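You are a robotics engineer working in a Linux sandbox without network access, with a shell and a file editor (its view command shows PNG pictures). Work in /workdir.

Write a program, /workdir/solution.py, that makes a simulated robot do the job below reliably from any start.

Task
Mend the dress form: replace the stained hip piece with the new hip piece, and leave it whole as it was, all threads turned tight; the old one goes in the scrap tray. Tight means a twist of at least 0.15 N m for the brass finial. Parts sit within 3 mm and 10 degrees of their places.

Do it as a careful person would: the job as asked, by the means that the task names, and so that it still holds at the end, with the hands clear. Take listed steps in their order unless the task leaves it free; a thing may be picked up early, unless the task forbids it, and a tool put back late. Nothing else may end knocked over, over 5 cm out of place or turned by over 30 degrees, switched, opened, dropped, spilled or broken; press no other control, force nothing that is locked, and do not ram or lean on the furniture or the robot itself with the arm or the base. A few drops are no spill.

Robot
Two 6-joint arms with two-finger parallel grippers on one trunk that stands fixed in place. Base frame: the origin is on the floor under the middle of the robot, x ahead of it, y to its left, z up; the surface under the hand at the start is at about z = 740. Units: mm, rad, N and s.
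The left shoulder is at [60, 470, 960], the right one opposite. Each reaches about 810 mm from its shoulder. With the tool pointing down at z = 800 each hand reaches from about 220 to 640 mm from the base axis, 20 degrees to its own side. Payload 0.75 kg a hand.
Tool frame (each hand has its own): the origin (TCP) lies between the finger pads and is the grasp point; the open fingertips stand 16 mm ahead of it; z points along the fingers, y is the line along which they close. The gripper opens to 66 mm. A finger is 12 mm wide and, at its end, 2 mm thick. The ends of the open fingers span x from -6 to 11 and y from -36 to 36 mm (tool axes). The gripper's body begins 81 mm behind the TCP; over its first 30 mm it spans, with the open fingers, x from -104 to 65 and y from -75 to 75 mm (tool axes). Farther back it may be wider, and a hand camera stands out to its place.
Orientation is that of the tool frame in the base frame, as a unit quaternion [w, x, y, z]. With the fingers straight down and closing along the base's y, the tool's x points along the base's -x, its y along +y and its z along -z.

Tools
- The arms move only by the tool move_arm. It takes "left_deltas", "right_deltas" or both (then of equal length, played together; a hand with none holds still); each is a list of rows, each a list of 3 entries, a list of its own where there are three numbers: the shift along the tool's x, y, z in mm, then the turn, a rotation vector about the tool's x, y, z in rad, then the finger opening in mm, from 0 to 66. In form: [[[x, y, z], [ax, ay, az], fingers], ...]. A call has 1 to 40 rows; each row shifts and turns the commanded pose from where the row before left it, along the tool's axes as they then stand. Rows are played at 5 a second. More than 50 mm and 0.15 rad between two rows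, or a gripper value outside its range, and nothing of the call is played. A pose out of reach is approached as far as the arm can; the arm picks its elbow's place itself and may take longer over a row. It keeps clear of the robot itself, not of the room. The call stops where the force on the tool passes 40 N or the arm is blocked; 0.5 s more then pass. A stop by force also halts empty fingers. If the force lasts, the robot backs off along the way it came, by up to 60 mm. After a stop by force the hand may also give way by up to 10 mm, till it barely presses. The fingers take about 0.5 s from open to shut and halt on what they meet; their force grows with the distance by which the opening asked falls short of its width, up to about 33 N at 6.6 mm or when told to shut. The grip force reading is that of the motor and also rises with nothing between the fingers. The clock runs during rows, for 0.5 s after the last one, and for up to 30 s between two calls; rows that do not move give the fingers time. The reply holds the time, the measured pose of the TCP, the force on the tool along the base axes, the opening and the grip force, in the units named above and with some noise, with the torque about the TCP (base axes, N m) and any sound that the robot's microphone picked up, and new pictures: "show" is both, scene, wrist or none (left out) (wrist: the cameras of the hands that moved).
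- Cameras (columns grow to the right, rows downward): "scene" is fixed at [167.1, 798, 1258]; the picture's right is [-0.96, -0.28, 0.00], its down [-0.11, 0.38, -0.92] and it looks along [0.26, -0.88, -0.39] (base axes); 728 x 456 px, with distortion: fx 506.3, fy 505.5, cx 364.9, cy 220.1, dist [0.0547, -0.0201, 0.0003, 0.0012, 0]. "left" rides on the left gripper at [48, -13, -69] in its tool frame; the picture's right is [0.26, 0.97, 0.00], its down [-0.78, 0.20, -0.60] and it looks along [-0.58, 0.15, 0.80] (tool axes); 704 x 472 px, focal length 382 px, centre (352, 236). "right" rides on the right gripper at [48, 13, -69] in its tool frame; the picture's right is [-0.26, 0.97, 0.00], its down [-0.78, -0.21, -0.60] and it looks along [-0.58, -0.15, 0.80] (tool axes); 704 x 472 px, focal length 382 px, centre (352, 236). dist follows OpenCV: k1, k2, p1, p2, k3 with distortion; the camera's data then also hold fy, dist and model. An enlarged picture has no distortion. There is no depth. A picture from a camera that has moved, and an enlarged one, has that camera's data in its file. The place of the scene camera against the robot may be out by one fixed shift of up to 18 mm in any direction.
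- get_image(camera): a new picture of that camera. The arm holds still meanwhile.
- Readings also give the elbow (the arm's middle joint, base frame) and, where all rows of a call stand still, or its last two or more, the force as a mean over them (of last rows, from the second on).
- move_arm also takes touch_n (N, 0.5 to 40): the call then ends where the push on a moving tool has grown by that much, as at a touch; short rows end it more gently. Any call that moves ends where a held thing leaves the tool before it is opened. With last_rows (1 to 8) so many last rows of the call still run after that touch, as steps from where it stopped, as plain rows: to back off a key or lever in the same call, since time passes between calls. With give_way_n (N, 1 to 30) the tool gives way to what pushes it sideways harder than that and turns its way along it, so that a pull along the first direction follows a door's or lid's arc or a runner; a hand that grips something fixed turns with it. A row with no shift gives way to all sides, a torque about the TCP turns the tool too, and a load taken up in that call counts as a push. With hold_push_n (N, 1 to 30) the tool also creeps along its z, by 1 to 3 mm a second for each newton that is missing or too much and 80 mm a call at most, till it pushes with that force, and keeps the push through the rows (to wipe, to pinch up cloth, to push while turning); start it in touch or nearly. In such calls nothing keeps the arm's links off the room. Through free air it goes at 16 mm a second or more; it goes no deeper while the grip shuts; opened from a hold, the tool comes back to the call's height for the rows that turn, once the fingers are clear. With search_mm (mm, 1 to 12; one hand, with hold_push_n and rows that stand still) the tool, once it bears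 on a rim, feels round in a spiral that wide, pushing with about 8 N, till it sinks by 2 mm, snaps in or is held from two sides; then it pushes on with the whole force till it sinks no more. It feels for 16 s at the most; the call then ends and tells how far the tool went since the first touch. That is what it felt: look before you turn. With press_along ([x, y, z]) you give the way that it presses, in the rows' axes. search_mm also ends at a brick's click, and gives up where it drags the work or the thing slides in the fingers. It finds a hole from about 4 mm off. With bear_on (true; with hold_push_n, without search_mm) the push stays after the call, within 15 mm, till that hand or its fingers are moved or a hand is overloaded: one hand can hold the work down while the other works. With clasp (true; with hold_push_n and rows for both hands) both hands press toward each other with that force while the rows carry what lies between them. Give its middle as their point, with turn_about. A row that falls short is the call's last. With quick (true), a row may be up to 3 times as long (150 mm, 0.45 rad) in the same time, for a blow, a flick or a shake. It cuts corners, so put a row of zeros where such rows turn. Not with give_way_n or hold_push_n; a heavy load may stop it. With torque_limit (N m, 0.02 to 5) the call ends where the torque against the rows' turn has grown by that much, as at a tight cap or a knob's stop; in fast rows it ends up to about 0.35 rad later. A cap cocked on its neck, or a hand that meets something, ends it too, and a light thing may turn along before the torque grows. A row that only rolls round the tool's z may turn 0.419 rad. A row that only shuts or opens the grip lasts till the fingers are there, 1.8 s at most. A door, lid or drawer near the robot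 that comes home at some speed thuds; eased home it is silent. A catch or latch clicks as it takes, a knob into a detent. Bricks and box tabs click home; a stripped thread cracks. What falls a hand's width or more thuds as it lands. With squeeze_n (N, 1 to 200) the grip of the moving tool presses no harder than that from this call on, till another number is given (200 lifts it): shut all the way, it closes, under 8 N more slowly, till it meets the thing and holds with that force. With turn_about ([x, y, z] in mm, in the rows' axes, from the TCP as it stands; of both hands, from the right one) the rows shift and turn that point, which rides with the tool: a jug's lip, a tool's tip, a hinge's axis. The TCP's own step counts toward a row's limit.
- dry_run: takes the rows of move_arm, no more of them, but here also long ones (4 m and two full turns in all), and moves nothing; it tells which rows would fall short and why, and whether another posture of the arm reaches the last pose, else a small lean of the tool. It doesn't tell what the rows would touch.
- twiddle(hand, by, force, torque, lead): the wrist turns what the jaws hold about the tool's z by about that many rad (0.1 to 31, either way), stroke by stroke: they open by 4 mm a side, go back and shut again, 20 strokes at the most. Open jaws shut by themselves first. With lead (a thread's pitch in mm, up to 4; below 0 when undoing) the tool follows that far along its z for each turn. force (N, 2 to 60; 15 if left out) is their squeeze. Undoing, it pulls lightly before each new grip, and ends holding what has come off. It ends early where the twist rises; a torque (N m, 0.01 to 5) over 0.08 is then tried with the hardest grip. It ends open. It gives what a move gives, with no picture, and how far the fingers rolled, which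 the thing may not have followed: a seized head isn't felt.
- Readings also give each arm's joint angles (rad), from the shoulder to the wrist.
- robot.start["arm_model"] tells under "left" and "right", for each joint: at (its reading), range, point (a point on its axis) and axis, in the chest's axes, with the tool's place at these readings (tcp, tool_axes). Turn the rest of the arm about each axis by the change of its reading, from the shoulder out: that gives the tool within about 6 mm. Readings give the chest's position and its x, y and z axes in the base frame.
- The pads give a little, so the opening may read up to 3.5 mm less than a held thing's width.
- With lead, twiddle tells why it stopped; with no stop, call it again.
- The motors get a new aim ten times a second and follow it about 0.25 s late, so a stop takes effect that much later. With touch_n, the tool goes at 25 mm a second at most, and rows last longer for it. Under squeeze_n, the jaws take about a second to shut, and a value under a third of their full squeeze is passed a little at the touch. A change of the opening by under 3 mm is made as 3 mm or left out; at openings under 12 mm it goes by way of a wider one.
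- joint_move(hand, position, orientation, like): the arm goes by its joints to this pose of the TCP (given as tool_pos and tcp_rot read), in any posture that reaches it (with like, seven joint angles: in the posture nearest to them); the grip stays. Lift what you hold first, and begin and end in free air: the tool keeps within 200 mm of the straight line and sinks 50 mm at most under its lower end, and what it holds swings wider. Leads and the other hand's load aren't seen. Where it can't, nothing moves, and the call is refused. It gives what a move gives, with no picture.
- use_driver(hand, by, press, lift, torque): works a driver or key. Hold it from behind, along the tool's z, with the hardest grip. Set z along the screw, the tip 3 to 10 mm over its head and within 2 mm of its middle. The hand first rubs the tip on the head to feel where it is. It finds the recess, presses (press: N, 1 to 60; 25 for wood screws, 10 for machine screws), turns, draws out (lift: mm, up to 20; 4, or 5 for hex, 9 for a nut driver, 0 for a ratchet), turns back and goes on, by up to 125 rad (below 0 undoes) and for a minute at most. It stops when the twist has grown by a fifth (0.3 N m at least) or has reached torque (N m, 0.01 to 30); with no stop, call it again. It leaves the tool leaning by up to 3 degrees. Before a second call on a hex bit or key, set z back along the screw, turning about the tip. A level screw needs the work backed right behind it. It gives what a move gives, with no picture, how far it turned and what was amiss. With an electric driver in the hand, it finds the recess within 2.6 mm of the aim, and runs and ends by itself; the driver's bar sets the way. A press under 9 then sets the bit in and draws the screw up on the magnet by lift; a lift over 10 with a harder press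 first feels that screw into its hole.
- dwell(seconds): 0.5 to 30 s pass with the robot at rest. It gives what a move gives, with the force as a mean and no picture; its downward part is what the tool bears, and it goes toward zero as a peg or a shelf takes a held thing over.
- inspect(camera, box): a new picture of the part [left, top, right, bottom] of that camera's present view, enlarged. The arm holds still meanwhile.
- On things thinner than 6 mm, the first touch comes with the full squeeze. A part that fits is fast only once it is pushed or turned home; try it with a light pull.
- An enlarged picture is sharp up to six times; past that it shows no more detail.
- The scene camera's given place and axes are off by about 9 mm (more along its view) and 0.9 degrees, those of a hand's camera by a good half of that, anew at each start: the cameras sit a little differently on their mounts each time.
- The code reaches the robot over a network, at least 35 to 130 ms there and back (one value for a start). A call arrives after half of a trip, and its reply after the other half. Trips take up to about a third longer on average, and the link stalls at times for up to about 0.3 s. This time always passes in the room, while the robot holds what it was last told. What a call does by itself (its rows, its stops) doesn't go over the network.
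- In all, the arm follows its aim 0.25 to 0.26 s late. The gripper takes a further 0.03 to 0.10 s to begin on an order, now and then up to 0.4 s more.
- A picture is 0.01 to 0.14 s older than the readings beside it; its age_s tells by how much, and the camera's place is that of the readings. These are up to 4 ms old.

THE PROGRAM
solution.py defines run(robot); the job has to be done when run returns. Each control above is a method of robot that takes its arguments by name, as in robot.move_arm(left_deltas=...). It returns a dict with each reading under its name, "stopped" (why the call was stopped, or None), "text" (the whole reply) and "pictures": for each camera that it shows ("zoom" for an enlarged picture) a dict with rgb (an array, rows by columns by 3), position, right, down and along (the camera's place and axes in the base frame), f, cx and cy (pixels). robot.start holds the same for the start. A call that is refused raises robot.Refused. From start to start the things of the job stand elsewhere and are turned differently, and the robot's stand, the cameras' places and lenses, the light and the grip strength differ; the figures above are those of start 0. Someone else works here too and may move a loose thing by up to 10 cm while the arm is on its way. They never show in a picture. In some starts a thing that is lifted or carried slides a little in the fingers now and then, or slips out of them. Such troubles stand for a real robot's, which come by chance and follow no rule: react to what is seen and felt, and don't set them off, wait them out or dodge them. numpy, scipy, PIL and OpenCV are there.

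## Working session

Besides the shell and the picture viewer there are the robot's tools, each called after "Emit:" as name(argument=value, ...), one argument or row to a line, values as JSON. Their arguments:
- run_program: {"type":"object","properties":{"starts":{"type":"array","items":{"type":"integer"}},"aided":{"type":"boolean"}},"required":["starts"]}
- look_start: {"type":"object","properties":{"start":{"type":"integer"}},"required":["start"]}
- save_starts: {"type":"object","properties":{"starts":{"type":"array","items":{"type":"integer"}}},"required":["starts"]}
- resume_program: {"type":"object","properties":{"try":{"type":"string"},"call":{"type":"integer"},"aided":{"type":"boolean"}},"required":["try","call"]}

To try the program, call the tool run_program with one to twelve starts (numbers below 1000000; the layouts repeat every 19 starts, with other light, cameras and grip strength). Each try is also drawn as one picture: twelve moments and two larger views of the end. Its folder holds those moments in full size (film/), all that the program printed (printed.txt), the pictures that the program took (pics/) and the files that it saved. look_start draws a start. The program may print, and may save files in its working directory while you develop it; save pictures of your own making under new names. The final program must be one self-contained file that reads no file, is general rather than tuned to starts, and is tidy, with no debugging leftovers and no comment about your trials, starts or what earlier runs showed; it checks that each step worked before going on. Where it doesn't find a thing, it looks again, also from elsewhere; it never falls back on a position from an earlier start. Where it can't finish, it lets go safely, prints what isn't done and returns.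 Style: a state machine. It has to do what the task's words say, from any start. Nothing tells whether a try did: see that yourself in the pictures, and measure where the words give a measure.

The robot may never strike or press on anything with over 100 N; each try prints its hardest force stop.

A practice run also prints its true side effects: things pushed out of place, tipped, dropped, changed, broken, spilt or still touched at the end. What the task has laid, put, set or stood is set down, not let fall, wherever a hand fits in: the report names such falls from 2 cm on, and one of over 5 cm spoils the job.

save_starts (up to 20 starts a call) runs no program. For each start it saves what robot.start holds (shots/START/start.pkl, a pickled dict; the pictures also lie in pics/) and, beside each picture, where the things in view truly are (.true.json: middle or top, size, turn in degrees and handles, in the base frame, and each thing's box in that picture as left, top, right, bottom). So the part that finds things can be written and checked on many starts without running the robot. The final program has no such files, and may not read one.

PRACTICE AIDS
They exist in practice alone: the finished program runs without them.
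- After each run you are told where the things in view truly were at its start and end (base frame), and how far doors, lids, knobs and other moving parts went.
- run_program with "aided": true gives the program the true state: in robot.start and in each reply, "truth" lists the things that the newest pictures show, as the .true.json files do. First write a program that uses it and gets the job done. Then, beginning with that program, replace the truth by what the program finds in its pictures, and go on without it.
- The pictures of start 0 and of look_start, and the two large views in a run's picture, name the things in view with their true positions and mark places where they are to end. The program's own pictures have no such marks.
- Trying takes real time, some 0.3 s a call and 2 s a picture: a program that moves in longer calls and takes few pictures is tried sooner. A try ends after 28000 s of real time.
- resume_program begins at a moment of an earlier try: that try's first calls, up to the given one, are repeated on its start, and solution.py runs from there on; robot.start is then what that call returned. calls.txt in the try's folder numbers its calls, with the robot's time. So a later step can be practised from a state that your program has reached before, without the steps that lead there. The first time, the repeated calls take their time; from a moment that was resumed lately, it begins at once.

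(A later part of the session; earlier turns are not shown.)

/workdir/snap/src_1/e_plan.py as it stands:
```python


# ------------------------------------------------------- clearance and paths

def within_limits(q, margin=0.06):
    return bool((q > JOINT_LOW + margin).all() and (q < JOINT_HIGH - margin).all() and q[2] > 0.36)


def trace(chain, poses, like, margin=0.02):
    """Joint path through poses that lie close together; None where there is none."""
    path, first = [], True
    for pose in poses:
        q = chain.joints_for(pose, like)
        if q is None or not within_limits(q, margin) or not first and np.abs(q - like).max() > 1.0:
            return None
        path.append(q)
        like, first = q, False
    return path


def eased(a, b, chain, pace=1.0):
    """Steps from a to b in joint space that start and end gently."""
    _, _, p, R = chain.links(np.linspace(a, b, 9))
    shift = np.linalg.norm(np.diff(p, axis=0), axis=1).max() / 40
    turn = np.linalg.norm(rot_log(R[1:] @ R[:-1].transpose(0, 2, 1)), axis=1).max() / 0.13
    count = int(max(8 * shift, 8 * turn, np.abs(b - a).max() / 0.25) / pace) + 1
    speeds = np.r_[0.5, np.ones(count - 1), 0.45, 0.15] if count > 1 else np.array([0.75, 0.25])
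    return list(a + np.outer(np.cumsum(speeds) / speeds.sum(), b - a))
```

```bash
cd /workdir && cat src/e_plan.py src/f_arm.py
```

```text
# ------------------------------------------------------- clearance and paths

BENCH = box((-400, 175), (-900, 900), (0, 835))
LINK_RADIUS, PEDESTAL_RADIUS = 42.0, 85.0
JOINT_LEVERS = np.array([450.0, 450.0, 400.0, 130.0, 220.0, 110.0])


def padded(points, pad):
    return np.c_[points, np.full(len(points), pad)]


def pedestal_and_upper_arm(chain, q):
    return np.r_[padded(np.linspace(chain.shoulder - 110 * UP, chain.shoulder - 30 * UP, 3), PEDESTAL_RADIUS),
                 padded(np.linspace(chain.shoulder, chain.links(q)[0], 10), LINK_RADIUS)]


def arm_points(chain, q, opening):
    """An arm as an obstacle."""
    elbow, wrist, _, _ = chain.links(q + chain.faults[:6])
    return np.r_[pedestal_and_upper_arm(chain, q + chain.faults[:6]), padded(np.linspace(elbow, wrist, 12), LINK_RADIUS),
                 padded(chain.true_pose(q)(thinned(hand_shape(round(opening), True).skin, 18.0)), 10.0)]


class Space:
    """What an arm has to keep clear of: the table, the robot's bench and points that are padded to balls."""

    FAR = 60.0
    HOUSING_MARGIN = 4.0
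    FINGER_LEEWAY = 5.0  # the fingertips may come that much nearer to the table

    def __init__(self, chain, floor, balls):
        self.chain, self.floor = chain, floor
        self.points, self.pads = balls[:, :3], balls[:, 3]

    def clearance(self, q, opening, load=None):
        """The least gap round the arm, and round a load whose pose is given in tool axes."""
        tool, hand = self.chain.true_pose(q), hand_shape(round(opening), True)
        elbow, wrist, _, _ = self.chain.links(q + self.chain.faults[:6])
        own = pedestal_and_upper_arm(self.chain, q)
        points = tool.inv()(np.r_[self.points, own[:, :3]])
        near = np.linalg.norm(points - hand.middle, axis=1) < hand.radius + 2 * self.FAR
        points, pads = points[near], np.r_[self.pads, own[:, 3]][near]
        gaps = [self.FAR, BENCH.distance(np.linspace(elbow, wrist, 6)).min() - LINK_RADIUS,
                (from_segment(self.points, elbow, wrist) - self.pads).min(initial=np.inf) - LINK_RADIUS]
        for k, solid in enumerate(hand.solids):
            margin, leeway = (0.0, self.FINGER_LEEWAY) if k < 2 else (self.HOUSING_MARGIN, 0.0)
            gaps += [self._above_ground(tool(solid.corners)) + leeway - margin,
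                     (solid.distance(points) - pads).min(initial=np.inf) - margin]
        if load:
            near = np.linalg.norm(points - load.middle, axis=1) < load.shape.radius + 2 * self.FAR
            gaps += [self._above_ground((tool @ load.pose)(load.shape.corners)),
                     (load.distance(points[near]) - pads[near]).min(initial=np.inf)]
        return min(gaps)

    def _above_ground(self, corners):
        return min(corners[:, 2].min() - self.floor, BENCH.distance(corners).min())

    def blocks(self, eye, target):
        return (from_segment(self.points, eye, target) < self.pads + 4).any()

    def route(self, start, goal, opening, load=None, margin=25.0):
        """Joint waypoints that lead freely from start to goal; None where none are found."""
        ends = [(end, self.clearance(end, opening, load) - 2.0) for end in (start, goal)]

        def free(q):
            needed = min(margin, *(gap + 0.12 * travel(q, end) for end, gap in ends))
            return self.clearance(q, opening, load) >= needed

        @functools.lru_cache(maxsize=None)
        def joined(i, j):
            steps = np.linspace(nodes[i], nodes[j], int(travel(nodes[i], nodes[j]) / 25) + 3)[1:-1]
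            return all(free(q) for k in (2, 0, 3, 1) for q in steps[k::4])

        nodes = [start, goal]
        for more in self._detours(start, goal):
            nodes += [q for q in more if within_limits(q) and free(q)]
            costs = np.array([[travel(a, b) + 60 for b in nodes] for a in nodes])
            for _ in range(60):
                before = sparse.csgraph.dijkstra(costs, indices=1, return_predecessors=True)[1]
                if before[0] < 0:
                    break
                way = [0]
                while way[-1] != 1:
                    way.append(before[way[-1]])
                blocked = next((leg for leg in zip(way, way[1:]) if not joined(*sorted(leg))), None)
                if blocked is None:
                    return [nodes[i] for i in way[1:]]
                costs[blocked] = costs[blocked[::-1]] = 0
        return None

    def _detours(self, start, goal):
        """Batches of waypoints, from the obvious to the random."""
        yield []
        chain, dice = self.chain, np.random.default_rng(0)
        ends = [(chain.true_pose(q), q) for q in (start, goal)]
        yield [chain.joints_for([pose.backed(back).raised(rise)], chain.bend(q))[0] for pose, q in ends
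               for back, rise in ((0, 50), (50, 0), (0, 130), (70, 110), (0, 240), (90, 260))]
        for _ in range(3):
            yield [start + dice.random() * (goal - start) + dice.normal([0, -0.3, -0.1, 0, 0, 0], 0.35)
                   for _ in range(20)]


def travel(a, b):
    """About how far the hand goes between two sets of joint angles, in mm."""
    return np.linalg.norm((b - a) * JOINT_LEVERS)


def between(a, b, step):
    """Poses on the straight line after a up to b, about so many mm apart."""
    way = a.to(b)
    count = int(max(np.linalg.norm(way[:3]), 150 * np.linalg.norm(way[3:])) / step) + 1
    steps = np.outer(np.arange(1, count + 1) / count, way)
    return [Pose(p, R) for p, R in zip(a.p + steps[:, :3], rot_exp(steps[:, 3:]) @ a.R)]


def trace(chain, poses, start, margin=0.02):
    """Joint path through poses that lie close together; None where there is none."""
    path = chain.joints_for(poses, chain.bend(start))
    smooth = (np.abs(np.diff([start, *path], axis=0)) < 0.8).all()
    return list(path) if smooth and within_limits(path, margin).all() else None


def eased(a, b, chain, pace=1.0):
    """Steps from a to b in joint space that start and end gently."""
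    _, _, p, R = chain.links(np.linspace(a, b, 9))
    shift = np.linalg.norm(np.diff(p, axis=0), axis=1).max() / 40
    turn = np.linalg.norm(rot_log(R[1:] @ R[:-1].transpose(0, 2, 1)), axis=1).max() / 0.13
    count = int(max(8 * shift, 8 * turn, np.abs(b - a).max() / 0.25) / pace) + 1
    speeds = np.r_[0.5, np.ones(count - 1), 0.45, 0.15] if count > 1 else np.array([0.75, 0.25])
    return list(a + np.outer(np.cumsum(speeds) / speeds.sum(), b - a))


# ------------------------------------------------------------------- arms

class Trouble(Exception):
    """A step did not work out."""


OPEN = 66.0
STILL = ([0.0, 0.0, 0.0], [0.0, 0.0, 0.0])
JOINT_SETS = np.array(list(itertools.product((False, True), repeat=6)))


class Arm:
    """Moves one arm by its joints, making up for sag and friction.

    The robot keeps a commanded pose that can't be read; `command` is the reckoning of it.
    """

    JITTER = 0.002

    def __init__(self, rig, hand):
        self.rig, self.hand = rig, hand
        self.chain = Chain(hand, rig.robot.start)
        self.jaws = OPEN
        self.held, self.carry = None, Pose()
        self.friction = np.ones(6)
        self.doubt = np.tile(np.diag([0.0, 0.3 ** 2]), (6, 1, 1))
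        self.read(rig.robot.start)
        self.forget_command()

    @property
    def tool(self):
        return self.chain.true_pose(self.q)

    @property
    def load(self):
        """What the hand holds, in tool axes."""
        return self.held and self.held.at(self.carry)

    def hold(self, body):
        """From now on the body rides with the tool, as it lies now."""
        self.held, self.carry = body, self.tool.inv() @ body.pose

    def read(self, reply):
        chain, hand = self.chain, self.hand
        coarse = np.delete(reply[hand + "_joint angles"], 2) * chain.signs
        picture = reply["pictures"].get(hand)
        if picture:
            R = nearest_rotation(np.transpose([picture[k] for k in ("right", "down", "along")])) @ chain.mount.R.T
        else:
            R = Rotation.from_quat(np.roll(reply[hand + "_tcp_rot"], -1)).as_matrix()
        noise = np.array([0.1] * 3 + [0.0003 if picture else 0.0007] * 3)
        J = chain.jacobian(coarse) / noise[:, None]
        miss = chain.read_pose(coarse).to(Pose(reply[hand + "_tool_pos"], R)) / noise
        self.q = coarse + np.linalg.solve(J.T @ J + np.eye(6) / 0.0007 ** 2, J.T @ miss)
        self.opening = reply[hand + "_opening"]
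        self.twist = self.tool.R[:, 2] @ reply[hand + "_wrist_torque"]
        if self.held:
            self.held.pose = self.tool @ self.carry

    def forget_command(self):
        self.command = self.q - self.chain.sag(self.q)
        self.doubt[:, 0, :] = self.doubt[:, :, 0] = 0.0
        self.doubt[:, 0, 0] = 0.006 ** 2

    def learn(self, wanted, sense, distance):
        """Corrects command and friction by where the joints came to rest after a move through free air."""
        self.doubt[:, 0, 0] += (0.0004 + 5e-6 * distance) ** 2
        self.doubt[:, 1, 1] += 0.03 ** 2
        slope = np.c_[np.ones(6), -sense * self.chain.stiction(wanted)]
        gain = np.einsum("jab,jb->ja", self.doubt, slope)
        gain *= (np.abs(sense) > 0.9)[:, None] / ((gain * slope).sum(1) + self.JITTER ** 2)[:, None]
        change = gain * np.clip(self.q - wanted, -0.012, 0.012)[:, None]
        self.doubt -= gain[:, :, None] * np.einsum("ja,jab->jb", slope, self.doubt)[:, None]
        self.command = self.command + change[:, 0]
        self.friction = np.clip(self.friction + change[:, 1], 0.3, 2.5)

    def aim_for(self, q, sense=0.0, push=np.zeros(3)):
        """The command that brings the joints to q, each in its sense, and lets the tool push with a force."""
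        strain = 1e-3 * JOINT_GIVE * (push @ self.chain.jacobian(q)[:3])
        return q - self.chain.sag(q) + strain + sense * self.friction * self.chain.stiction(q)

    def rows(self, aims):
        rows = []
        for goal in aims:
            count = int(np.abs(goal - self.command).max() / 0.4) + 1
            while True:
                poses = [self.chain.read_pose(q) for q in np.linspace(self.command, goal, count + 1)]
                steps = [(a.R.T @ (b.p - a.p), rot_log(a.R.T @ b.R)) for a, b in zip(poses, poses[1:])]
                if all(np.linalg.norm(shift) < 48 and np.linalg.norm(turn) < 0.145 for shift, turn in steps):
                    break
                count += 1
            rows += [[shift.round(4).tolist(), turn.round(6).tolist(), self.jaws] for shift, turn in steps]
            self.command = goal
        return rows

    def play(self, rows, show=False, **options):
        for first in range(0, len(rows), 40):
            reply = self.rig.robot.move_arm(show="wrist" if show and first + 40 >= len(rows) else "none",
                                            **{self.hand + "_deltas": rows[first:first + 40]}, **options)
            self.rig.note(reply)
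            stopped = reply["stopped"] or next((key for key in reply if "out of reach" in key), None)
            if stopped:
                self.forget_command()
                raise Trouble(f"the {self.hand} arm stopped: {stopped}")

    def follow(self, path, free=True, relax=True, show=False, push=np.zeros(3)):
        """Goes along a joint path; relaxed at its end, the joints don't creep on."""
        senses = np.clip(np.diff([self.q, *path], axis=0) * len(path) / 0.004, -1, 1)
        last_stretch = path[-1] - (self.q if len(path) < 4 else path[-4])
        distance = sum(travel(a, b) for a, b in zip([self.q, *path], path))
        aims = [self.aim_for(q, sense, push) for q, sense in zip(path, senses)]
        self.play(self.rows(aims + [aims[-1], self.aim_for(path[-1], 0.0, push)] * relax), show)
        if np.abs(self.q - path[-1]).max() > 0.25:
            self.forget_command()
        elif free:
            self.learn(path[-1], senses[-1] * (np.abs(last_stretch) > 0.003), distance)

    def line(self, goal, step):
        """Joint path along a straight line of the tool."""
        path = trace(self.chain, between(self.tool, goal, step), self.q)
        if path is None:
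            raise Trouble(f"the {self.hand} arm can't follow its line")
        return path

    def glide(self, goal, step=6.0, **options):
        self.follow(self.line(goal, step), **options)

    def correction(self, goal, focus, weights):
        """Joint angles nearer to a pose, with as few joints moved as is worth their jitter."""
        tool = self.tool
        J = self.chain.jacobian(self.q)
        J[:3] += np.cross(J[3:].T, tool.R @ focus).T
        J = J * weights[:, None]
        miss = np.r_[goal(focus) - tool(focus), tool.to(goal)[3:]] * weights
        steps = np.linalg.solve((J.T @ J) * JOINT_SETS[:, :, None] * JOINT_SETS[:, None] + 25 * np.eye(6),
                                ((miss @ J) * JOINT_SETS)[..., None])[..., 0]
        jitter = JOINT_SETS @ (J ** 2).sum(0) * self.JITTER ** 2
        return self.q + steps[np.argmin(((steps @ J.T - miss) ** 2).sum(1) + jitter)], np.linalg.norm(miss)

    def settle(self, goal, within=0.8, focus=np.zeros(3), weights=np.array([1, 1, 1, 22, 22, 22.0]), tries=5):
        """Creeps onto a pose in free air, judged at a point of the tool; returns the miss that is left."""
        for _ in range(tries):
            q, miss = self.correction(goal, focus, weights)
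            if miss < within or np.array_equal(q, self.q):
                return miss
            self.nudge(q)
        return self.correction(goal, focus, weights)[1]

    def nudge(self, q, free=True, steps=1):
        start, sense = self.q, np.sign(q - self.q)
        aims = [self.aim_for(on_way, sense) for on_way in np.linspace(start, q, steps + 1)[1:]]
        self.play(self.rows(aims + [aims[-1], self.aim_for(q)]))
        if free:
            self.learn(q, sense, travel(start, q))

    def relax(self):
        """Stops pressing on whatever the tool has met."""
        self.play(self.rows([self.aim_for(self.q)]))

    def set_jaws(self, opening, **options):
        self.jaws = float(opening)
        self.play([[*STILL, self.jaws]], **options)

    def look(self):
        if self.hand not in self.rig.reply["pictures"]:
            self.play([[*STILL, self.jaws]], show=True)
        return View(self.rig.reply["pictures"][self.hand], [self, self.rig.other(self)])

    def close_up(self, points):
        """A picture that is enlarged round these points."""
        plain = self.rig.robot.start["pictures"][self.hand]
        size = np.array(plain["rgb"].shape[1::-1], float)
        x = self.chain.camera_pose(self.q).inv()(points).reshape(-1, 3)
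        uv = np.clip(plain["f"] * x[:, :2] / np.maximum(x[:, 2:], 1.0) + size / 2, 0, size)
        half = size / 2 * np.clip((np.ptp(uv, axis=0) / size).max(), 1 / 6, 0.98)
        middle = np.clip((uv.min(0) + uv.max(0)) / 2, half, size - half)
        edges = [int(round(edge)) for edge in np.r_[middle - half, middle + half]]
        picture = self.rig.robot.inspect(camera=self.hand, box=edges)["pictures"]["zoom"]
        return View(picture, [self, self.rig.other(self)])


class Rig:
    """Both arms and the link to the robot."""

    def __init__(self, robot):
        self.robot, self.reply = robot, robot.start
        self.arms = [Arm(self, hand) for hand in HANDS]

    def other(self, arm):
        return self.arms[1 - self.arms.index(arm)]

    def note(self, reply):
        self.reply = reply
        for arm in self.arms:
            arm.read(reply)
```

```bash
cd /workdir && cat src/g_scene.py src/h_reach.py
```

```text
# ------------------------------------------------------------------ the scene

# Postures of the left arm, high over the table; the right arm mirrors them.
HOME = np.array([0.0, -0.51, 1.87, 0.0, 1.5, 0.3])
SURVEY = np.array([[0.0, -0.51, 1.87, 0.22, 1.64, 1.34], [0.28, 0.47, 0.82, -0.83, 1.69, -2.09],
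                   [0.09, -0.19, 1.53, -0.74, 1.94, -0.53], [-1.0, -0.14, 1.66, 0.07, 1.47, -1.24],
                   [-1.14, 0.08, 1.43, 0.8, 1.92, 0.79], [-1.04, -0.14, 1.6, 0.37, 0.95, 2.47],
                   [-0.39, 0.11, 1.41, 0.08, 1.35, 2.46], [-0.29, -0.64, 2.0, 0.35, 1.37, 1.5]])
TABLE_AREA = np.array([(180.0, -600.0), (800.0, 600.0)])
HOVER, LIFT = 28.0, 50.0  # a part's height over the stud, and over the table, when it is carried off
FINIAL_REST = 214.0  # where the finial's foot stands when its thread is not engaged
SEEN = 0.3  # least share of a thing's marks that must lie on edges


class Lost(Trouble):
    """A thing is not where it was thought to be."""

    def __init__(self, body):
        super().__init__(f"the {body.name} is not where it was")
        self.body = body


class Part(Body):
    """A piece of the form. Its foot rests at seat and has to find its way on at entry, over the stand's foot."""

    def __init__(self, name, shape, seat, entry, grips):
        super().__init__(name, shape)
        self.seat, self.entry, self.grips = seat, entry, grips

    def turns(self):
        """The turns after which it looks the same."""
        return np.arange(0, 6.28, max(self.shape.period, np.pi / 12))

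    def doubt(self, shift, rise, tilt, yaw):
        return spread(shift, rise, tilt, yaw if self.shape.period else 0.0)


class Grip:
    """A tool pose in a part's axes, with the width between the pads, their squeeze and how little it is liked."""

    PAD = np.array([1.5, 0.0, 10.0])

    def __init__(self, height, azimuth, dip, width, squeeze, penalty):
        R = aim(azimuth, dip)
        self.pose = Pose(height * UP - R @ self.PAD, R)
        self.dip, self.width, self.squeeze, self.penalty = dip, width, squeeze, penalty
        self.opening = min(width + 20.0, OPEN)
        self.backoff = 45.0 if width < 35 else 75.0

    def as_held(self, carry):
        grip = copy.copy(self)
        grip.pose = carry.inv()
        return grip


def grips(squeeze, *kinds):
    """Each kind gives the pads' height on the part, their width there, azimuths, dips and a penalty."""
    return [Grip(height, azimuth, dip, width, squeeze, penalty + 10 * k)
            for height, width, azimuths, dips, penalty in kinds for azimuth in azimuths for k, dip in enumerate(dips)]


ENDS, FLANKS, ALL_ROUND = (0, 180), (90, 270), range(0, 360, 15)
HIP_GRIPS = grips(20, (30, 53, ENDS, (33, 28, 39), 0), (48, 46, ENDS, (20, 47, 14, 53), 60),
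                  (38, 50, ENDS, (60, 75, 90), 40), (55, 59, FLANKS, (33, 55), 1000))
BUST_GRIPS = grips(20, (13, 43, ENDS, (38, 44), 0), (13, 44, ENDS, (51, 58), 100), (13, 60, FLANKS, (38, 50), 1000))
RING_GRIPS = grips(12, (8, 30.5, ALL_ROUND, (90,), 0), (9.3, 30.5, ALL_ROUND, (72,), 10), (10, 30.5, ALL_ROUND, (62,), 30))
FINIAL_GRIPS = grips(15, (16.5, 24, ALL_ROUND, (90, 72, 62), 0), (16.5, 24, ALL_ROUND, (40,), 200))


def mirrored(arm, q):
    return q * np.where([1, 0, 0, 1, 0, 1], arm.chain.side, 1.0)


def awkwardness(q):
    """A cost for postures near a joint's limit, a straight elbow or a straight wrist."""
    room = np.minimum(q - JOINT_LOW, JOINT_HIGH - q)
    return 300 * (np.maximum(0.3 - room, 0).sum() + max(0.7 - q[2], 0) / 2 + 2 * max(0.45 - abs(q[4]), 0))


class Scene:
    """What is known of the things on the table, and the moves and looks that keep it known."""

    def __init__(self, rig):
        self.rig, self.floor = rig, TABLE_Z
        hip = hip_shape()
        self.stand, self.leaflet = Body("stand", stand_shape()), Body("leaflet", leaflet_shape())
        self.tray, self.board = Body("scrap tray", tray_shape()), Body("spare part board", board_shape())
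        self.old = Part("stained hip piece", hip, 48.0, STUD_TOP, HIP_GRIPS)
        self.new = Part("new hip piece", hip, 48.0, STUD_TOP, HIP_GRIPS)
        self.bust = Part("bust piece", bust_shape(), 110.0, STUD_TOP, BUST_GRIPS)
        self.ring = Part("neck ring", ring_shape(), 198.0, POST_TOP, RING_GRIPS)
        self.finial = Part("finial", finial_shape(), 208.0, STUD_TOP, FINIAL_GRIPS)
        self.stack = [self.old, self.bust, self.ring, self.finial]
        self.bodies = [self.leaflet, self.stand, self.tray, self.board, self.new, *self.stack]

    # ---- what is where

    def whole(self, body, *on_top):
        """The body as pictures show it: the stand and the parts that are seated on it count as one."""
        if body is not self.stand and body not in self.stack:
            return body
        layers = [(self.stand.shape, 0.0)] + [(part.shape, part.seat) for part in self.stack]
        return Body(self.stand.name, stacked(*layers, *on_top), self.stand.pose)

    def others(self, *bodies):
        apart = [self.stand if body in self.stack else body for body in bodies]
        return [self.whole(b) for b in self.bodies if b.pose and b not in apart and b not in self.stack]

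    def put(self, body, pose):
        if body is self.stand or body in self.stack:
            self.stand.pose = pose
            for part in self.stack:
                part.pose = pose and self.seat(part)
            return
        body.pose = pose
        for arm in self.rig.arms:
            if arm.held is body:
                arm.hold(body)

    def seat(self, part):
        return self.stand.pose.raised(part.seat)

    def on_post(self, pose):
        x, y, z = self.stand.pose.inv()(pose.p)
        return np.hypot(x, y) < 12 and z > 40

    def rise(self, pose):
        """How far a part has to be lifted from there before it can be carried."""
        return max(self.stand.pose.p[2] + STUD_TOP + HOVER - pose.p[2], 0.0) if self.on_post(pose) else LIFT

    def seated(self, part):
        off = self.seat(part).inv() @ part.pose
        turned = abs(wrap(off.yaw(), part.shape.period)) if part.shape.period else 0.0
        return np.linalg.norm(off.p) < 2.6 and off.tilt() < 6 and turned < np.radians(9)

    def finial_on_stud(self):
        off = self.stand.pose.inv() @ self.finial.pose
        return np.hypot(*off.p[:2]) < 3 and off.p[2] < FINIAL_REST + 2.5 and off.tilt() < 8

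    def in_tray(self, part):
        corners = self.tray.pose.inv()(part.corners)
        return np.abs(corners[:, :2]).max() < 86 and corners[:, 2].min() < 9

    # ---- getting about

    def space(self, arm, without=(), other_home=False):
        other = self.rig.other(arm)
        balls = [arm_points(other.chain, mirrored(other, HOME) if other_home else other.q, other.opening)]
        balls += [padded(b.pose(b.shape.skin), 0.0) for b in self.bodies if b.pose and b not in (*without, arm.held)]
        unseen = max((b.shape.height + 12 for b in self.bodies if b.pose is None), default=0.0)
        return Space(arm.chain, self.floor + unseen, np.concatenate(balls))

    def go(self, arm, q, show=False):
        for _ in range(3):
            way = self.space(arm).route(arm.q, q, max(arm.opening, arm.jaws), arm.load)
            if way is None:
                raise Trouble(f"the {arm.hand} arm finds no free way")
            legs = zip([arm.q, *way], way)
            arm.follow([step for a, b in legs for step in eased(a, b, arm.chain, 0.6 if arm.held else 1.0)], show=show)
            if travel(arm.q, q) < 20:
                return
        raise Trouble(f"the {arm.hand} arm doesn't get where it should")

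    def go_home(self, *arms):
        for arm in arms:
            if travel(arm.q, mirrored(arm, HOME)) > 20:
                self.go(arm, mirrored(arm, HOME))

    def nearer(self, point):
        return min(self.rig.arms, key=lambda arm: np.linalg.norm(point - arm.chain.shoulder))

    # ---- looking

    def survey(self):
        """Pictures of the whole table from both hands."""
        views = []
        for arm in self.rig.arms:
            self.go_home(self.rig.other(arm))
            for q in SURVEY:
                self.go(arm, mirrored(arm, q), show=True)
                views.append(arm.look())
        return views

    def vantage(self, arm, target, size, distance, elevation, unlike=(), apart=60.0):
        """Takes the camera to a free view of a ball round the target, some degrees apart from earlier eyes."""
        options, sights = [], [unit(target - eye) for eye in unlike]
        for dip, roll in itertools.product((elevation, min(elevation + 20, 70)), (0, 75, -75)):
            looking = arm.chain.looking(dip, roll)
            tries = [(aim(azimuth, dip)[:, 2], Pose(R=rot_z(np.radians(azimuth))) @ looking, farther)
                     for azimuth in range(0, 360, 15) for farther in (0, 60, 140)]
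            poses = [pose.shifted(target - (distance + farther) * way) for way, pose, farther in tries]
            for k, q in arm.chain.postures(poses):
                way, _, farther = tries[k]
                alike = sum(max(apart - np.degrees(np.arccos(min(abs(way @ sight), 1))), 0) for sight in sights)
                cost = 3 * farther + 6 * (dip - elevation) + 25 * alike + awkwardness(q) + 0.25 * travel(arm.q, q)
                options.append((cost, target - (distance + farther) * way, q))
        space = self.space(arm)
        for _, eye, q in sorted(options, key=lambda option: option[0]):
            if (space.clearance(q, OPEN) > 22 and not space.blocks(eye, target + size * unit(eye - target))
                    and space.route(arm.q, q, OPEN)):
                arm.jaws = OPEN
                return self.go(arm, q, show=True)
        raise Trouble(f"the {arm.hand} arm finds no place to look from")

    def look_round(self, arm, target, size, distance, elevation, count, apart=60.0, enlarged=True):
        views = []
        for _ in range(count):
            self.vantage(arm, target, size, distance, elevation, [v.camera.p for v in views], apart)
            views.append(arm.close_up(target + size * np.r_[np.eye(3), -np.eye(3)]) if enlarged else arm.look())
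        return views

    def fit(self, spreads, views, reach):
        """Moves the bodies to where the views show them, or tells which one they don't show."""
        wholes = {body: self.whole(body) for body in spreads}
        fit = Fit({wholes[body]: spreads[body] for body in spreads}, views, self.others(*spreads), reach)
        for body, whole in wholes.items():
            if fit.score(whole) < SEEN:
                raise Lost(body)
        for body, whole in wholes.items():
            self.put(body, fit.pose(whole))

    def attitudes(self, body):
        """The ways in which a thing may rest, the likelier ones first."""
        shape = self.whole(body).shape
        step = np.clip(20 / shape.radius, 0.13, 0.35)

        def turned(period, *lies):
            return [shape.resting(rot_z(yaw) @ R, self.floor + z) for R, z in lies
                    for yaw in np.arange(0, max(period, step), step)]

        if body is self.stand or not isinstance(body, Part):
            return [turned(shape.period, (np.eye(3), 0))]
        leaning = [(rot_exp(0.26 * level(azimuth)), 0) for azimuth in range(0, 360, 60)]
        lying = [(rot_exp([turn, 0, 0]), 4) for turn in (1.65, -1.65, np.pi)]
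        return [turned(shape.period, (np.eye(3), 0), (np.eye(3), 12), *leaning), turned(2 * np.pi, *lying)]

    def find(self, body, views, around=None, within=170.0):
        """Searches the views for a thing, round a place or all over the table; tells whether it is there."""
        area = TABLE_AREA if around is None else (around[:2] - within, around[:2] + within)
        shape, others = self.whole(body).shape, self.others(body)
        tall = [other for other in others if other not in (self.tray, self.board)]
        loose = isinstance(body, Part)
        found = []
        for attitudes in self.attitudes(body):
            for pose in scan(shape, attitudes, area, views, tall):
                guess = Body(body.name, shape, pose)
                doubt = spread(6, 5, 7, 12) if loose else spread(10, 2, 0.2, 10)
                fit = Fit({guess: doubt}, views, others, np.clip(shape.radius / 8, 6, 25))
                found.append((fit.score(guess), fit.pose(guess)))
            score, pose = max(found, key=lambda hit: hit[0], default=(0.0, None))
            if score > SEEN + 0.1:
                break
        if score >= SEEN:
            self.put(body, pose)
        return score >= SEEN

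    def locate(self, body):
        """Takes a close look at a thing from two sides."""
        whole = self.whole(body)
        arm = self.nearer(whole.middle)
        self.go_home(self.rig.other(arm))
        views = self.look_round(arm, whole.middle, 1.15 * whole.shape.radius, 150 + whole.shape.radius, 40, 2)
        loose = isinstance(whole, Part)
        self.fit({body: spread(5, 4, 6, 8) if loose else spread(5, 2, 0.15, 6)}, views, 8)

    def search(self, body):
        """Looks for a thing round its last place, then all over the table, then in each quarter of it."""
        last = body.pose and np.r_[body.pose.p[:2], self.floor]
        self.put(body, None)
        quarters = [np.array([x, y, self.floor]) for y in (130, -130, 390, -390) for x in (300, 500)]
        for place in [last] * (last is not None) + [None] + quarters:
            if place is None:
                views = self.survey()
            else:
                arm = self.nearer(place)
                self.go_home(self.rig.other(arm))
                views = self.look_round(arm, place, 130, 330, 55, 4, 30, enlarged=False)
            if self.find(body, views, place):
                try:
                    return self.locate(body)
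                except Lost:
                    self.put(body, None)
        raise Trouble(f"the {body.name} is nowhere to be seen")

    def explore(self):
        """Calibrates the arms and finds all things."""
        calibration, views = Calibration(arm.chain for arm in self.rig.arms), []

        def calibrate(more):
            views.extend(more)
            for view in more:
                calibration.add(view)
            points = calibration.solve()
            for view in views:
                view.update()
            return min(points)

        if calibrate([arm.look() for arm in self.rig.arms] + self.survey()) < 60 and calibrate(self.survey()) < 60:
            raise Trouble("the pictures show too little to calibrate the arms")
        for body in (self.leaflet, self.stand, self.tray, self.board, self.new):
            near = self.board.pose.p if body is self.new else None
            if not self.find(body, views, near, 135):
                self.search(body)
        close = []
        for arm in self.rig.arms:
            self.go_home(self.rig.other(arm))
            close += self.look_round(arm, self.whole(self.stand).middle, 70, 260, 12, 4, 22, enlarged=False)
        calibrate(close)
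        self.face_front(close)
        self.floor = self.stand.pose.p[2]
        for body in (self.leaflet, self.tray, self.board):
            body.pose = Pose([*body.pose.p[:2], self.floor], rot_z(body.pose.yaw()))
            self.fit({body: spread(5, 0.1, 0.01, 2)}, views, 8)
        self.fit({self.new: spread(5, 3, 2, 2)}, views, 8)

    def face_front(self, views):
        """Fits the form both ways round and keeps the better."""
        form, found = self.whole(self.stand), []
        for turn in (0.0, np.pi):
            guess = form.at(form.pose.spun(turn))
            fit = Fit({guess: spread(5, 3, 0.15, 6)}, views, self.others(self.stand), 8)
            found.append((fit.score(guess), fit.pose(guess)))
        score, pose = max(found, key=lambda hit: hit[0])
        if score < SEEN:
            raise Lost(self.stand)
        self.put(self.stand, pose)


# -------------------------------------------------- choosing arms and grips

REGRIP = 250.0  # what it costs to set a part down and take it anew


class Access:
    """How a hand gets at a part in some place: joint angles at the part, backed off from it and with it lifted."""

    def __init__(self, arm, grip, place, q, cost):
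        self.arm, self.grip, self.place, self.q, self.cost = arm, grip, place, q, cost
        self.backed = self.lifted = None

    def __lt__(self, other):
        return self.cost < other.cost

    def examine(self, space, rise):
        """Tells whether the ways in and up are free, and adds to the cost where they are narrow or awkward."""
        chain, grip, tool = self.arm.chain, self.grip, self.place @ self.grip.pose
        back = trace(chain, between(tool, tool.backed(grip.backoff), 25), self.q, 0.06)
        up = trace(chain, between(tool, tool.raised(rise), 35), self.q, 0.06)
        if back is None or up is None or min(chain.wrist_bend(q) for q in (self.q, *back, *up)) < 0.15:
            return False
        gap = np.inf
        for q, opening in [(q, grip.opening) for q in (self.q, *back[::-1])] + [(q, grip.width) for q in up]:
            gap = min(gap, space.clearance(q, opening))
            if gap < 0.5:
                return False
        self.backed, self.lifted = back[-1], up[-1]
        self.cost += 2 * max(10 - gap, 0) ** 2 + max(map(awkwardness, back + up))
        return True


class Reach:
    """Finds arms and grips that take a part to where it is wanted, if need be by way of the table."""

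    def __init__(self, scene, part):
        self.scene, self.part = scene, part
        self.spaces = {arm: scene.space(arm, [part], other_home=True) for arm in scene.rig.arms}
        self.holds = list(itertools.product(scene.rig.arms, part.grips))

    def goals(self):
        """The places, each with a penalty, to which the part has to go next."""
        scene, part = self.scene, self.part
        if part is scene.old:
            return self.tray_places()
        if scene.on_post(scene.old.pose):
            return self.free_places
        return [(scene.seat(part).spun(turn), 0.0) for turn in part.turns()]

    def tray_places(self):
        places = []
        for x, y, turn in itertools.product(range(-48, 49, 12), range(-48, 49, 12), np.radians(range(0, 360, 15))):
            inside = Pose([x, y, 4.0], rot_z(turn))
            room = 82 - np.abs(inside(self.part.shape.corners)[:, :2]).max()
            if room > 7:
                places.append((self.scene.tray.pose @ inside, 10 * max(15 - room, 0)))
        return places

    def free_places(self):
        """Places on the table with room round them, off the lanes on which a hand comes at the hip pieces."""
        scene = self.scene
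        spots = np.array([(x, y, scene.floor) for x in range(250, 560, 38) for y in range(-456, 457, 38)])
        taken = np.concatenate([b.pose(b.shape.skin) for b in scene.bodies if b is not self.part])
        room = KDTree(taken[:, :2]).query(spots[:, :2])[0] - np.abs(self.part.shape.corners[:, :2]).max()
        penalty = 3 * np.maximum(100 - room, 0) + 0.3 * np.linalg.norm(spots - scene.stand.pose.p, axis=1)
        for body in {scene.stand, scene.new} - {self.part}:
            ends = body.pose([(-280, 0, 0), (280, 0, 0)])
            penalty += 3 * np.maximum(130 - from_segment(spots[:, :2], *ends[:, :2]), 0)
        return [(Pose(spot, rot_z(turn)), cost) for spot, cost in zip(spots[room > 35], penalty[room > 35])
                for turn in np.radians(range(0, 360, 24))]

    def accesses(self, holds, places, limit=np.inf):
        """The workable ways to have the part at one of the places in one of the holds, the cheapest first."""
        queue = []
        for arm, grip in holds:
            for k, q in arm.chain.postures([place @ grip.pose for place, _ in places]):
                place, penalty = places[k]
                cost = grip.penalty + penalty + awkwardness(q) + 0.03 * travel(arm.q, q)
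                queue.append(Access(arm, grip, place, q, cost))
        heapq.heapify(queue)
        while queue and queue[0].cost < limit:
            access = heapq.heappop(queue)
            if access.backed is not None:
                yield access
            elif access.examine(self.spaces[access.arm], self.scene.rise(access.place)):
                heapq.heappush(queue, access)

    def best(self, holds, places, limit=np.inf):
        return next(self.accesses(holds, places, limit), None)

    def last_holds(self):
        """A few of the holds in which the part gets to a goal, each with the cost of that."""
        found = {}
        for access in itertools.islice(self.accesses(self.holds, self.goals[::len(self.goals) // 150 + 1]), 60):
            found.setdefault((access.arm, access.grip), access.cost)
        return dict(itertools.islice(found.items(), 10))

    def onward(self, hold, limit=np.inf):
        """The cost and the way to a goal, or to a place from which another hold gets the part there."""
        way = self.best([hold], self.goals, limit)
        cost = way.cost if way else limit
        if cost > 3 * REGRIP and self.goals is not self.free_places:
            places = [(place, penalty / 3) for place, penalty in self.free_places]
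            handy = {k for arm, grip in self.last_holds
                     for k, _ in arm.chain.postures([place @ grip.pose for place, _ in places])}
            for down in itertools.islice(self.accesses([hold], [places[k] for k in handy], cost - REGRIP), 12):
                up = self.best(self.last_holds, [(down.place, REGRIP + down.cost)], cost)
                if up and up.cost + self.last_holds[up.arm, up.grip] < cost:
                    cost, way = up.cost + self.last_holds[up.arm, up.grip], down
        return cost, way

    def way_to_take(self):
        least, best, tried = np.inf, None, set()
        for access in self.accesses(self.holds, [(self.part.pose, 0.0)]):
            if access.cost >= least:
                break
            kind = access.arm, access.grip if self.part.shape.period else access.grip.dip
            if kind not in tried:
                tried.add(kind)
                cost, way = self.onward((access.arm, access.grip), least - access.cost)
                if way:
                    least, best = access.cost + cost, access
        if best is None:
            raise Trouble(f"no hand can take the {self.part.name} where it has to go")
        return best

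    def way_to_put(self, arm, grip):
        hold = arm, grip.as_held(arm.carry)
        access = self.onward(hold)[1] or self.best([hold], self.free_places)
        if access is None:
            raise Trouble(f"there is no place to put the {self.part.name}")
        return access
```

```bash
cd /workdir && cat src/i_hands.py src/j_job.py
```

```text
# ---------------------------------------------------------- handling parts

class Hands:
    """Takes parts, sets them down and threads them on the post."""

    def __init__(self, scene):
        self.scene, self.rig = scene, scene.rig
        self.grip = None

    def glance(self, arm, part, shift, turn):
        """Corrects a part's pose, or that of the form it sits on, by the arm's own camera."""
        doubt = part.doubt(shift, shift / 2, turn / 2, turn)
        if part in self.scene.stack:
            doubt = spread(shift, shift / 4, 0.01, turn * bool(part.shape.period))
        view = arm.close_up(part.middle + (part.shape.radius + 8 + shift) * np.r_[np.eye(3), -np.eye(3)])
        self.scene.fit({part: doubt}, [view], 2 * shift)

    def take(self, part, access):
        scene, arm, grip = self.scene, access.arm, access.grip
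        scene.go_home(self.rig.other(arm))
        arm.jaws = grip.opening
        scene.go(arm, access.backed)
        self.glance(arm, part, 4.0, 4.0)
        arm.settle((part.pose @ grip.pose).backed(grip.backoff), within=2.0, tries=2)
        arm.glide(part.pose @ grip.pose, step=8)
        self.glance(arm, part, 2.0, 2.0)
        arm.settle(part.pose @ grip.pose, within=1.2, focus=Grip.PAD, tries=4)
        arm.set_jaws(0, squeeze_n=grip.squeeze)
        if abs(arm.opening - grip.width) > 3 + 0.1 * grip.width:
            raise Lost(part)
        if part in scene.stack:
            scene.stack.remove(part)
        arm.hold(part)
        self.grip = grip
        self.lift(arm)
        self.check_hold(arm)

    def lift(self, arm):
        """Straight up, off the post or off the table."""
        place = arm.held.pose
        goal = arm.tool.raised(self.scene.rise(place))
        arm.glide(goal, step=5, free=False)
        if arm.tool.p[2] < goal.p[2] - 12:
            raise Trouble(f"the {arm.held.name} doesn't come up")

    def still_holds(self, arm):
        return arm.jaws == 0 and arm.opening > 0.6 * self.grip.width

    def check_hold(self, arm):
        if not self.still_holds(arm):
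            raise Lost(arm.held)
        self.glance(arm, arm.held, 3.0, 7.0)

    def lower(self, arm, goal):
        """Down till the part bears on what is under it."""
        for depth in (3, 6, 9, 12):
            arm.glide(goal.raised(-depth), step=2, free=False)
            if arm.tool.p[2] > goal.p[2] - depth + 1.8:
                break
        arm.relax()

    def release(self, arm):
        arm.held = None
        arm.set_jaws(self.grip.opening)
        arm.glide(arm.tool.backed(self.grip.backoff), step=8, free=False)

    def set_down(self, access):
        scene, arm, part = self.scene, access.arm, access.arm.held
        scene.go_home(self.rig.other(arm))
        scene.go(arm, access.lifted)
        self.check_hold(arm)
        goal = access.place @ arm.carry.inv()
        arm.glide(goal.raised(7), step=6)
        arm.settle(goal.raised(7), within=2.5, tries=2)
        self.lower(arm, goal)
        self.release(arm)
        part.pose = access.place
        self.glance(arm, part, 4.0, 5.0)

    def thread(self, access):
        """Puts the part on the post while the other hand's camera watches."""
        scene, arm, part = self.scene, access.arm, access.arm.held
        watcher, turn = self.rig.other(arm), (scene.stand.pose.inv() @ access.place).yaw()

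        def at(height):
            return scene.stand.pose.raised(height).spun(turn) @ arm.carry.inv()

        def height():
            return part.pose.p[2] - scene.stand.pose.p[2]

        def watch():
            view = watcher.close_up(np.r_[part.corners, scene.stand.pose([0, 0, POST_TOP - 25])[None]]
                                    + 6 * np.array([[[1, 1, 1]], [[-1, -1, -1]]]))
            scene.fit({part: part.doubt(1.0, 1.0, 1.5, 1.5), scene.stand: spread(0.5, 0.5, 0.01, 0.3)}, [view], 4)

        def line_up(above):
            for _ in range(3):
                arm.settle(at(above), within=0.5, focus=arm.carry.p, weights=np.array([1, 1, 0.3, 25, 25, 10]))
                watch()
                if np.linalg.norm((part.pose.p - scene.stand.pose.p)[:2]) < 0.8:
                    break

        scene.go_home(watcher)
        scene.go(arm, access.lifted)
        self.check_hold(arm)
        size = part.shape.height / 2 + 40
        views = scene.look_round(watcher, scene.stand.pose([0, 0, POST_TOP - 25 + size]), size, 190, 8, 2)
        scene.fit({part: part.doubt(3, 3, 3, 3), scene.stand: spread(4, 2, 0.01, 3)}, views, 8)
        arm.glide(at(STUD_TOP + 8), step=5)
        line_up(STUD_TOP + 4 if part.entry == STUD_TOP else part.entry + 4)
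        rest = FINIAL_REST if part is scene.finial else part.seat
        steps = [z for z in (part.entry - 6, POST_TOP - 7, 175, 150, 120, 90, 60) if rest < z < part.entry]
        misses = 0
        while steps:
            arm.glide(at(steps[0]), step=2 if steps[0] > 190 else 4, free=False)
            if height() < steps[0] + 3.5:
                steps.pop(0)
                continue
            misses += 1
            if misses > 5:
                raise Trouble(f"the {part.name} doesn't go on the post")
            arm.glide(at(height() + 5), step=2, free=False)
            watch()
            line_up(height())
        arm.glide(at(rest + 3), step=4, free=False)
        self.lower(arm, at(rest))
        self.release(arm)
        self.check_seat(part, watcher)

    def check_seat(self, part, arm):
        scene = self.scene
        views = scene.look_round(arm, part.middle - 10 * UP, part.shape.radius + 20, 190, 15, 1)
        scene.fit({part: part.doubt(1.5, 4, 2, 4), scene.stand: spread(2, 1, 0.01, 2)}, views, 6)
        if part is not scene.finial and scene.seated(part):
            scene.stack.append(part)
            scene.put(scene.stand, scene.stand.pose)

    def get_clear(self, arm):
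        """After trouble: lifts what is still held, or opens and draws back."""
        if arm.held and self.still_holds(arm):
            if self.scene.space(arm).clearance(arm.q, arm.opening, arm.load) < 12:
                self.lift(arm)
            return
        arm.held = None
        if arm.jaws == 0:
            arm.set_jaws(min(arm.opening + 22, OPEN) if arm.opening > 12 else 45)
        if self.scene.space(arm).clearance(arm.q, arm.opening) < 15:
            arm.glide(arm.tool.raised(4).backed(45), step=8, free=False)
        self.scene.go_home(arm)


# -------------------------------------------------------- turning the finial

TIGHT, TIGHTENED_TO = 0.15, 0.22


class Wrench:
    """One hand steadies the stand while the other turns the finial, stroke by stroke."""

    SPREAD_JAWS, PRESS = 50.0, 13.0
    CLEAR_JAWS, WIDTH, PADS_AT = 38.0, 24.0, 16.5

    def __init__(self, scene):
        self.scene, self.finial = scene, scene.finial
        self.arm = scene.nearer(scene.stand.pose.p)
        self.helper = scene.rig.other(self.arm)
        self.dip, self.azimuth, self.low, self.high = 90, 0.0, 0.0, 0.0
        self.height = self.finial.pose.p[2] - scene.stand.pose.p[2]

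    def __enter__(self):
        scene, arm = self.scene, self.arm
        scene.go_home(arm)
        self.steady()
        if self.finial in scene.stack:
            scene.stack.remove(self.finial)
        backed = self.choose_sweep()
        arm.jaws = self.CLEAR_JAWS
        scene.go(arm, backed)
        self.measure(4.0)
        arm.settle(self.pose(self.azimuth).backed(30), within=2.0, tries=2)
        arm.glide(self.pose(self.azimuth), step=6)
        return self

    def __exit__(self, trouble, *_):
        if trouble is None:
            self.swing((self.low + self.high) / 2)
            self.arm.glide(self.arm.tool.backed(30), step=8)
            self.helper.relax()
            self.helper.glide(self.helper.tool.raised(8), step=3, free=False)
            self.helper.glide(self.helper.tool.backed(70), step=8)

    def on_base(self, azimuth, dip):
        """The tool pose with both fingertips on the stand's base."""
        R = aim(azimuth, dip)
        return Pose(self.scene.stand.pose.p - 38 * level(azimuth) + 17 * UP - R @ [9, 0, 15.5], R)

    def steady(self):
        scene, helper = self.scene, self.helper
        space, options = scene.space(helper), []
        natural = heading(scene.stand.pose.p - helper.chain.shoulder)
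        for off, dip in itertools.product(range(-70, 71, 10), (31, 35)):
            above = self.on_base(natural + off, dip).raised(10)
            for _, q in helper.chain.postures([above]):
                back = trace(helper.chain, between(above, above.backed(70), 25), q, 0.06)
                gap = min(space.clearance(step, self.SPREAD_JAWS) for step in [q] + back) if back else 0
                if gap > 3:
                    cost = awkwardness(q) + awkwardness(back[-1]) + abs(off) + 15 * max(12 - gap, 0)
                    options.append((cost, natural + off, dip, back[-1]))
        if not options:
            raise Trouble("no hand can steady the stand")
        _, azimuth, dip, backed = min(options, key=lambda option: option[0])
        helper.jaws = self.SPREAD_JAWS
        scene.go(helper, backed, show=True)
        scene.fit({scene.stand: spread(4, 1, 0.01, 2)}, [helper.look()], 8)
        touching = self.on_base(azimuth, dip)
        helper.glide(touching.raised(10), step=8)
        helper.settle(touching.raised(10), within=2.0, tries=2)
        helper.glide(touching, step=3, free=False)
        helper.follow(helper.line(touching, 2), free=False, push=-self.PRESS * UP)

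    def pose(self, azimuth, dip=None, height=None):
        R = aim(azimuth, dip or self.dip)
        return Pose(self.scene.stand.pose([0, 0, (height or self.height) + self.PADS_AT]) - R @ Grip.PAD, R)

    def choose_sweep(self):
        """Picks the dip and the azimuths between which the hand swings; returns joint angles to start from."""
        chain, space = self.arm.chain, self.scene.space(self.arm, [self.finial])
        self.azimuth = heading(self.scene.stand.pose.p - chain.shoulder)

        def posture(pose):
            found = [q for _, q in chain.postures([pose]) if q[4] > 0.3 and q[2] > 0.5 and abs(q[5]) < 1.9]
            return found[0] if found and space.clearance(found[0], self.CLEAR_JAWS) > 3 else None

        def limit(dip, sense):
            off = 0
            while all(posture(self.pose(self.azimuth + off + 10 * sense, dip, z)) is not None for z in (208, 222)):
                off += 10 * sense
            return self.azimuth + off

        sweeps = [(dip, limit(dip, -1), limit(dip, 1)) for dip in (90, 80, 72, 62)
                  if posture(self.pose(self.azimuth, dip, FINIAL_REST).backed(30)) is not None]
        if not sweeps:
            raise Trouble("the finial is out of reach")
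        self.dip, self.low, self.high = max(sweeps, key=lambda s: min(s[2] - s[1], 170) + 2 * s[0])
        return posture(self.pose(self.azimuth).backed(30))

    def measure(self, shift=1.5):
        """Finds the form's axis and the finial's height on it."""
        scene, finial = self.scene, self.finial
        finial.pose = scene.stand.pose.raised(self.height)
        view = self.arm.close_up(finial.pose([0, 0, 2]) + 32 * np.r_[np.eye(3), -np.eye(3)])
        form = scene.whole(scene.stand, (finial.shape, round(2 * self.height) / 2))
        fit = Fit({form: spread(shift, shift / 3, 0.01, 1)}, [view], (), 2 * shift)
        if fit.score(form) < SEEN:
            raise Lost(scene.stand)
        scene.put(scene.stand, fit.pose(form))
        finial.pose = scene.stand.pose.raised(self.height)
        scene.fit({finial: spread(0.1, 2, 0.1, 0), scene.stand: spread(0.1, 0.5, 0.01, 0.5)}, [view], 2.5)
        self.height = finial.pose.p[2] - scene.stand.pose.p[2]

    def swing(self, azimuth, **options):
        count = int(abs(azimuth - self.azimuth) / 7) + 1
        poses = [self.pose(a) for a in np.linspace(self.azimuth, azimuth, count + 1)[1:]]
        path = trace(self.arm.chain, poses, self.arm.q)
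        if path is None:
            raise Trouble("the hand can't swing round the finial")
        self.azimuth = azimuth
        self.arm.follow(path, free=self.arm.jaws > 0, **options)

    def grasp(self, azimuth):
        self.swing(azimuth)
        self.measure()
        self.arm.settle(self.pose(azimuth), within=0.9, focus=Grip.PAD, tries=3)
        self.arm.set_jaws(0, squeeze_n=200)
        if abs(self.arm.opening - self.WIDTH) > 4:
            raise Trouble("the fingers miss the finial")

    def let_go(self):
        self.arm.relax()
        self.arm.set_jaws(self.CLEAR_JAWS)

    def comes_up(self):
        """A light pull tells whether the thread has let go."""
        before = self.arm.tool
        self.arm.glide(before.raised(8), step=3, free=False)
        rise = self.arm.tool.p[2] - before.p[2]
        self.arm.glide(before, step=3, free=False)
        return rise > 3.5

    def unscrew(self):
        for _ in range(int(14 * 360 / (self.high - self.low))):
            self.grasp(self.low)
            self.swing(self.high)
            free = self.height + (self.high - self.low) / 360 > FINIAL_REST - 1.0 and self.comes_up()
            self.let_go()
            if free:
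                return self.measure()
        raise Trouble("the finial doesn't come loose")

    def tighten(self):
        """Turns till the twist is there or the pads slip; returns the greatest twist."""
        running, peak, slipped = [], 0.0, 0.0
        for _ in range(int(14 * 360 / (self.high - self.low))):
            self.grasp(self.high)
            twist = 0.0
            while self.azimuth > self.low and peak < TIGHTENED_TO and slipped < 90:
                step = 4 if twist > 0.05 else 13 if self.height < self.finial.seat + 2.2 else 40
                self.swing(max(self.azimuth - step, self.low), relax=False)
                running.append(-self.arm.twist / np.sin(np.radians(self.dip)))
                twist = running[-1] - min(np.median(running), 0.09)
                slipped = slipped + step if 0.12 < peak > twist else 0.0
                peak = max(peak, twist)
            self.let_go()
            if peak >= TIGHTENED_TO or slipped >= 90:
                break
        self.measure()
        return peak


# ------------------------------------------------------------------ the job

class State(enum.Enum):
    EXPLORE = enum.auto()
    DECIDE = enum.auto()
    UNSCREW = enum.auto()
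    TAKE = enum.auto()
    PUT = enum.auto()
    TIGHTEN = enum.auto()
    INSPECT = enum.auto()
    RECOVER = enum.auto()
    GIVE_UP = enum.auto()
    DONE = enum.auto()


class Job:
    """The state machine. Each state is a method that returns the next; trouble leads to RECOVER."""

    PATIENCE = 14

    def __init__(self, robot):
        self.rig = Rig(robot)
        self.scene = Scene(self.rig)
        self.hands = Hands(self.scene)
        self.explored, self.screwed_on = False, True
        self.part, self.missing, self.troubles = None, [], []

    def run(self, state=State.EXPLORE):
        while state is not State.DONE:
            try:
                state = getattr(self, state.name.lower())()
            except (Trouble, self.rig.robot.Refused) as trouble:
                print(f"{state.name}: {trouble}")
                self.troubles.append(trouble)
                if isinstance(trouble, Lost) and trouble.body not in self.missing:
                    self.missing.append(trouble.body)
                state = State.RECOVER if len(self.troubles) < self.PATIENCE else State.GIVE_UP

    def explore(self):
        self.scene.explore()
        self.explored = True
        return State.DECIDE

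    def decide(self):
        """Picks the next step from where the parts are."""
        scene = self.scene
        if any(arm.held for arm in self.rig.arms):
            return State.PUT
        if scene.on_post(scene.old.pose):
            if self.screwed_on:
                return State.UNSCREW
            parts = (scene.finial, scene.ring, scene.bust, scene.old)
            self.part = next(part for part in parts if scene.on_post(part.pose))
            return State.TAKE
        if not scene.in_tray(scene.old):
            self.part = scene.old
            return State.TAKE
        parts = (scene.new, scene.bust, scene.ring, scene.finial)
        self.part = next((part for part in parts if part not in scene.stack), None)
        if self.part is None:
            return State.INSPECT
        if self.part is scene.finial and (self.screwed_on or scene.finial_on_stud()):
            return State.TIGHTEN
        return State.TAKE

    def unscrew(self):
        with Wrench(self.scene) as wrench:
            wrench.unscrew()
            self.screwed_on = False
        return State.DECIDE

    def take(self):
        self.hands.take(self.part, Reach(self.scene, self.part).way_to_take())
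        return State.PUT

    def put(self):
        arm = next(arm for arm in self.rig.arms if arm.held)
        access = Reach(self.scene, arm.held).way_to_put(arm, self.hands.grip)
        if self.scene.on_post(access.place):
            self.hands.thread(access)
        else:
            self.hands.set_down(access)
        return State.DECIDE

    def tighten(self):
        finial = self.scene.finial
        with Wrench(self.scene) as wrench:
            self.screwed_on = True
            twist = wrench.tighten()
        gap = wrench.height - finial.seat
        if twist < TIGHT or gap > 1.2:
            raise Trouble(f"the finial stands {gap:.1f} mm off its seat at a twist of {twist:.2f} N m")
        self.scene.stack.append(finial)
        print(f"The finial is tightened to {twist:.2f} N m.")
        return State.DECIDE

    def inspect(self):
        scene = self.scene
        scene.locate(scene.old)
        scene.locate(scene.stand)
        if not scene.in_tray(scene.old):
            return State.DECIDE
        scene.go_home(*self.rig.arms)
        print("The dress form is mended and the stained hip piece is in the scrap tray.")
        return State.DONE

    def recover(self):
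        for arm in self.rig.arms:
            if arm.held and not self.hands.still_holds(arm) and arm.held not in self.missing:
                self.missing.append(arm.held)
        for arm in sorted(self.rig.arms, key=lambda arm: -arm.tool.p[2]):
            self.hands.get_clear(arm)
        if not self.explored:
            self.missing.clear()
            return State.EXPLORE
        while self.missing:
            self.scene.search(self.missing[0])
            self.missing.pop(0)
        return State.DECIDE

    def give_up(self):
        print("Not done.")
        return State.DONE


def run(robot):
    Job(robot).run()
```

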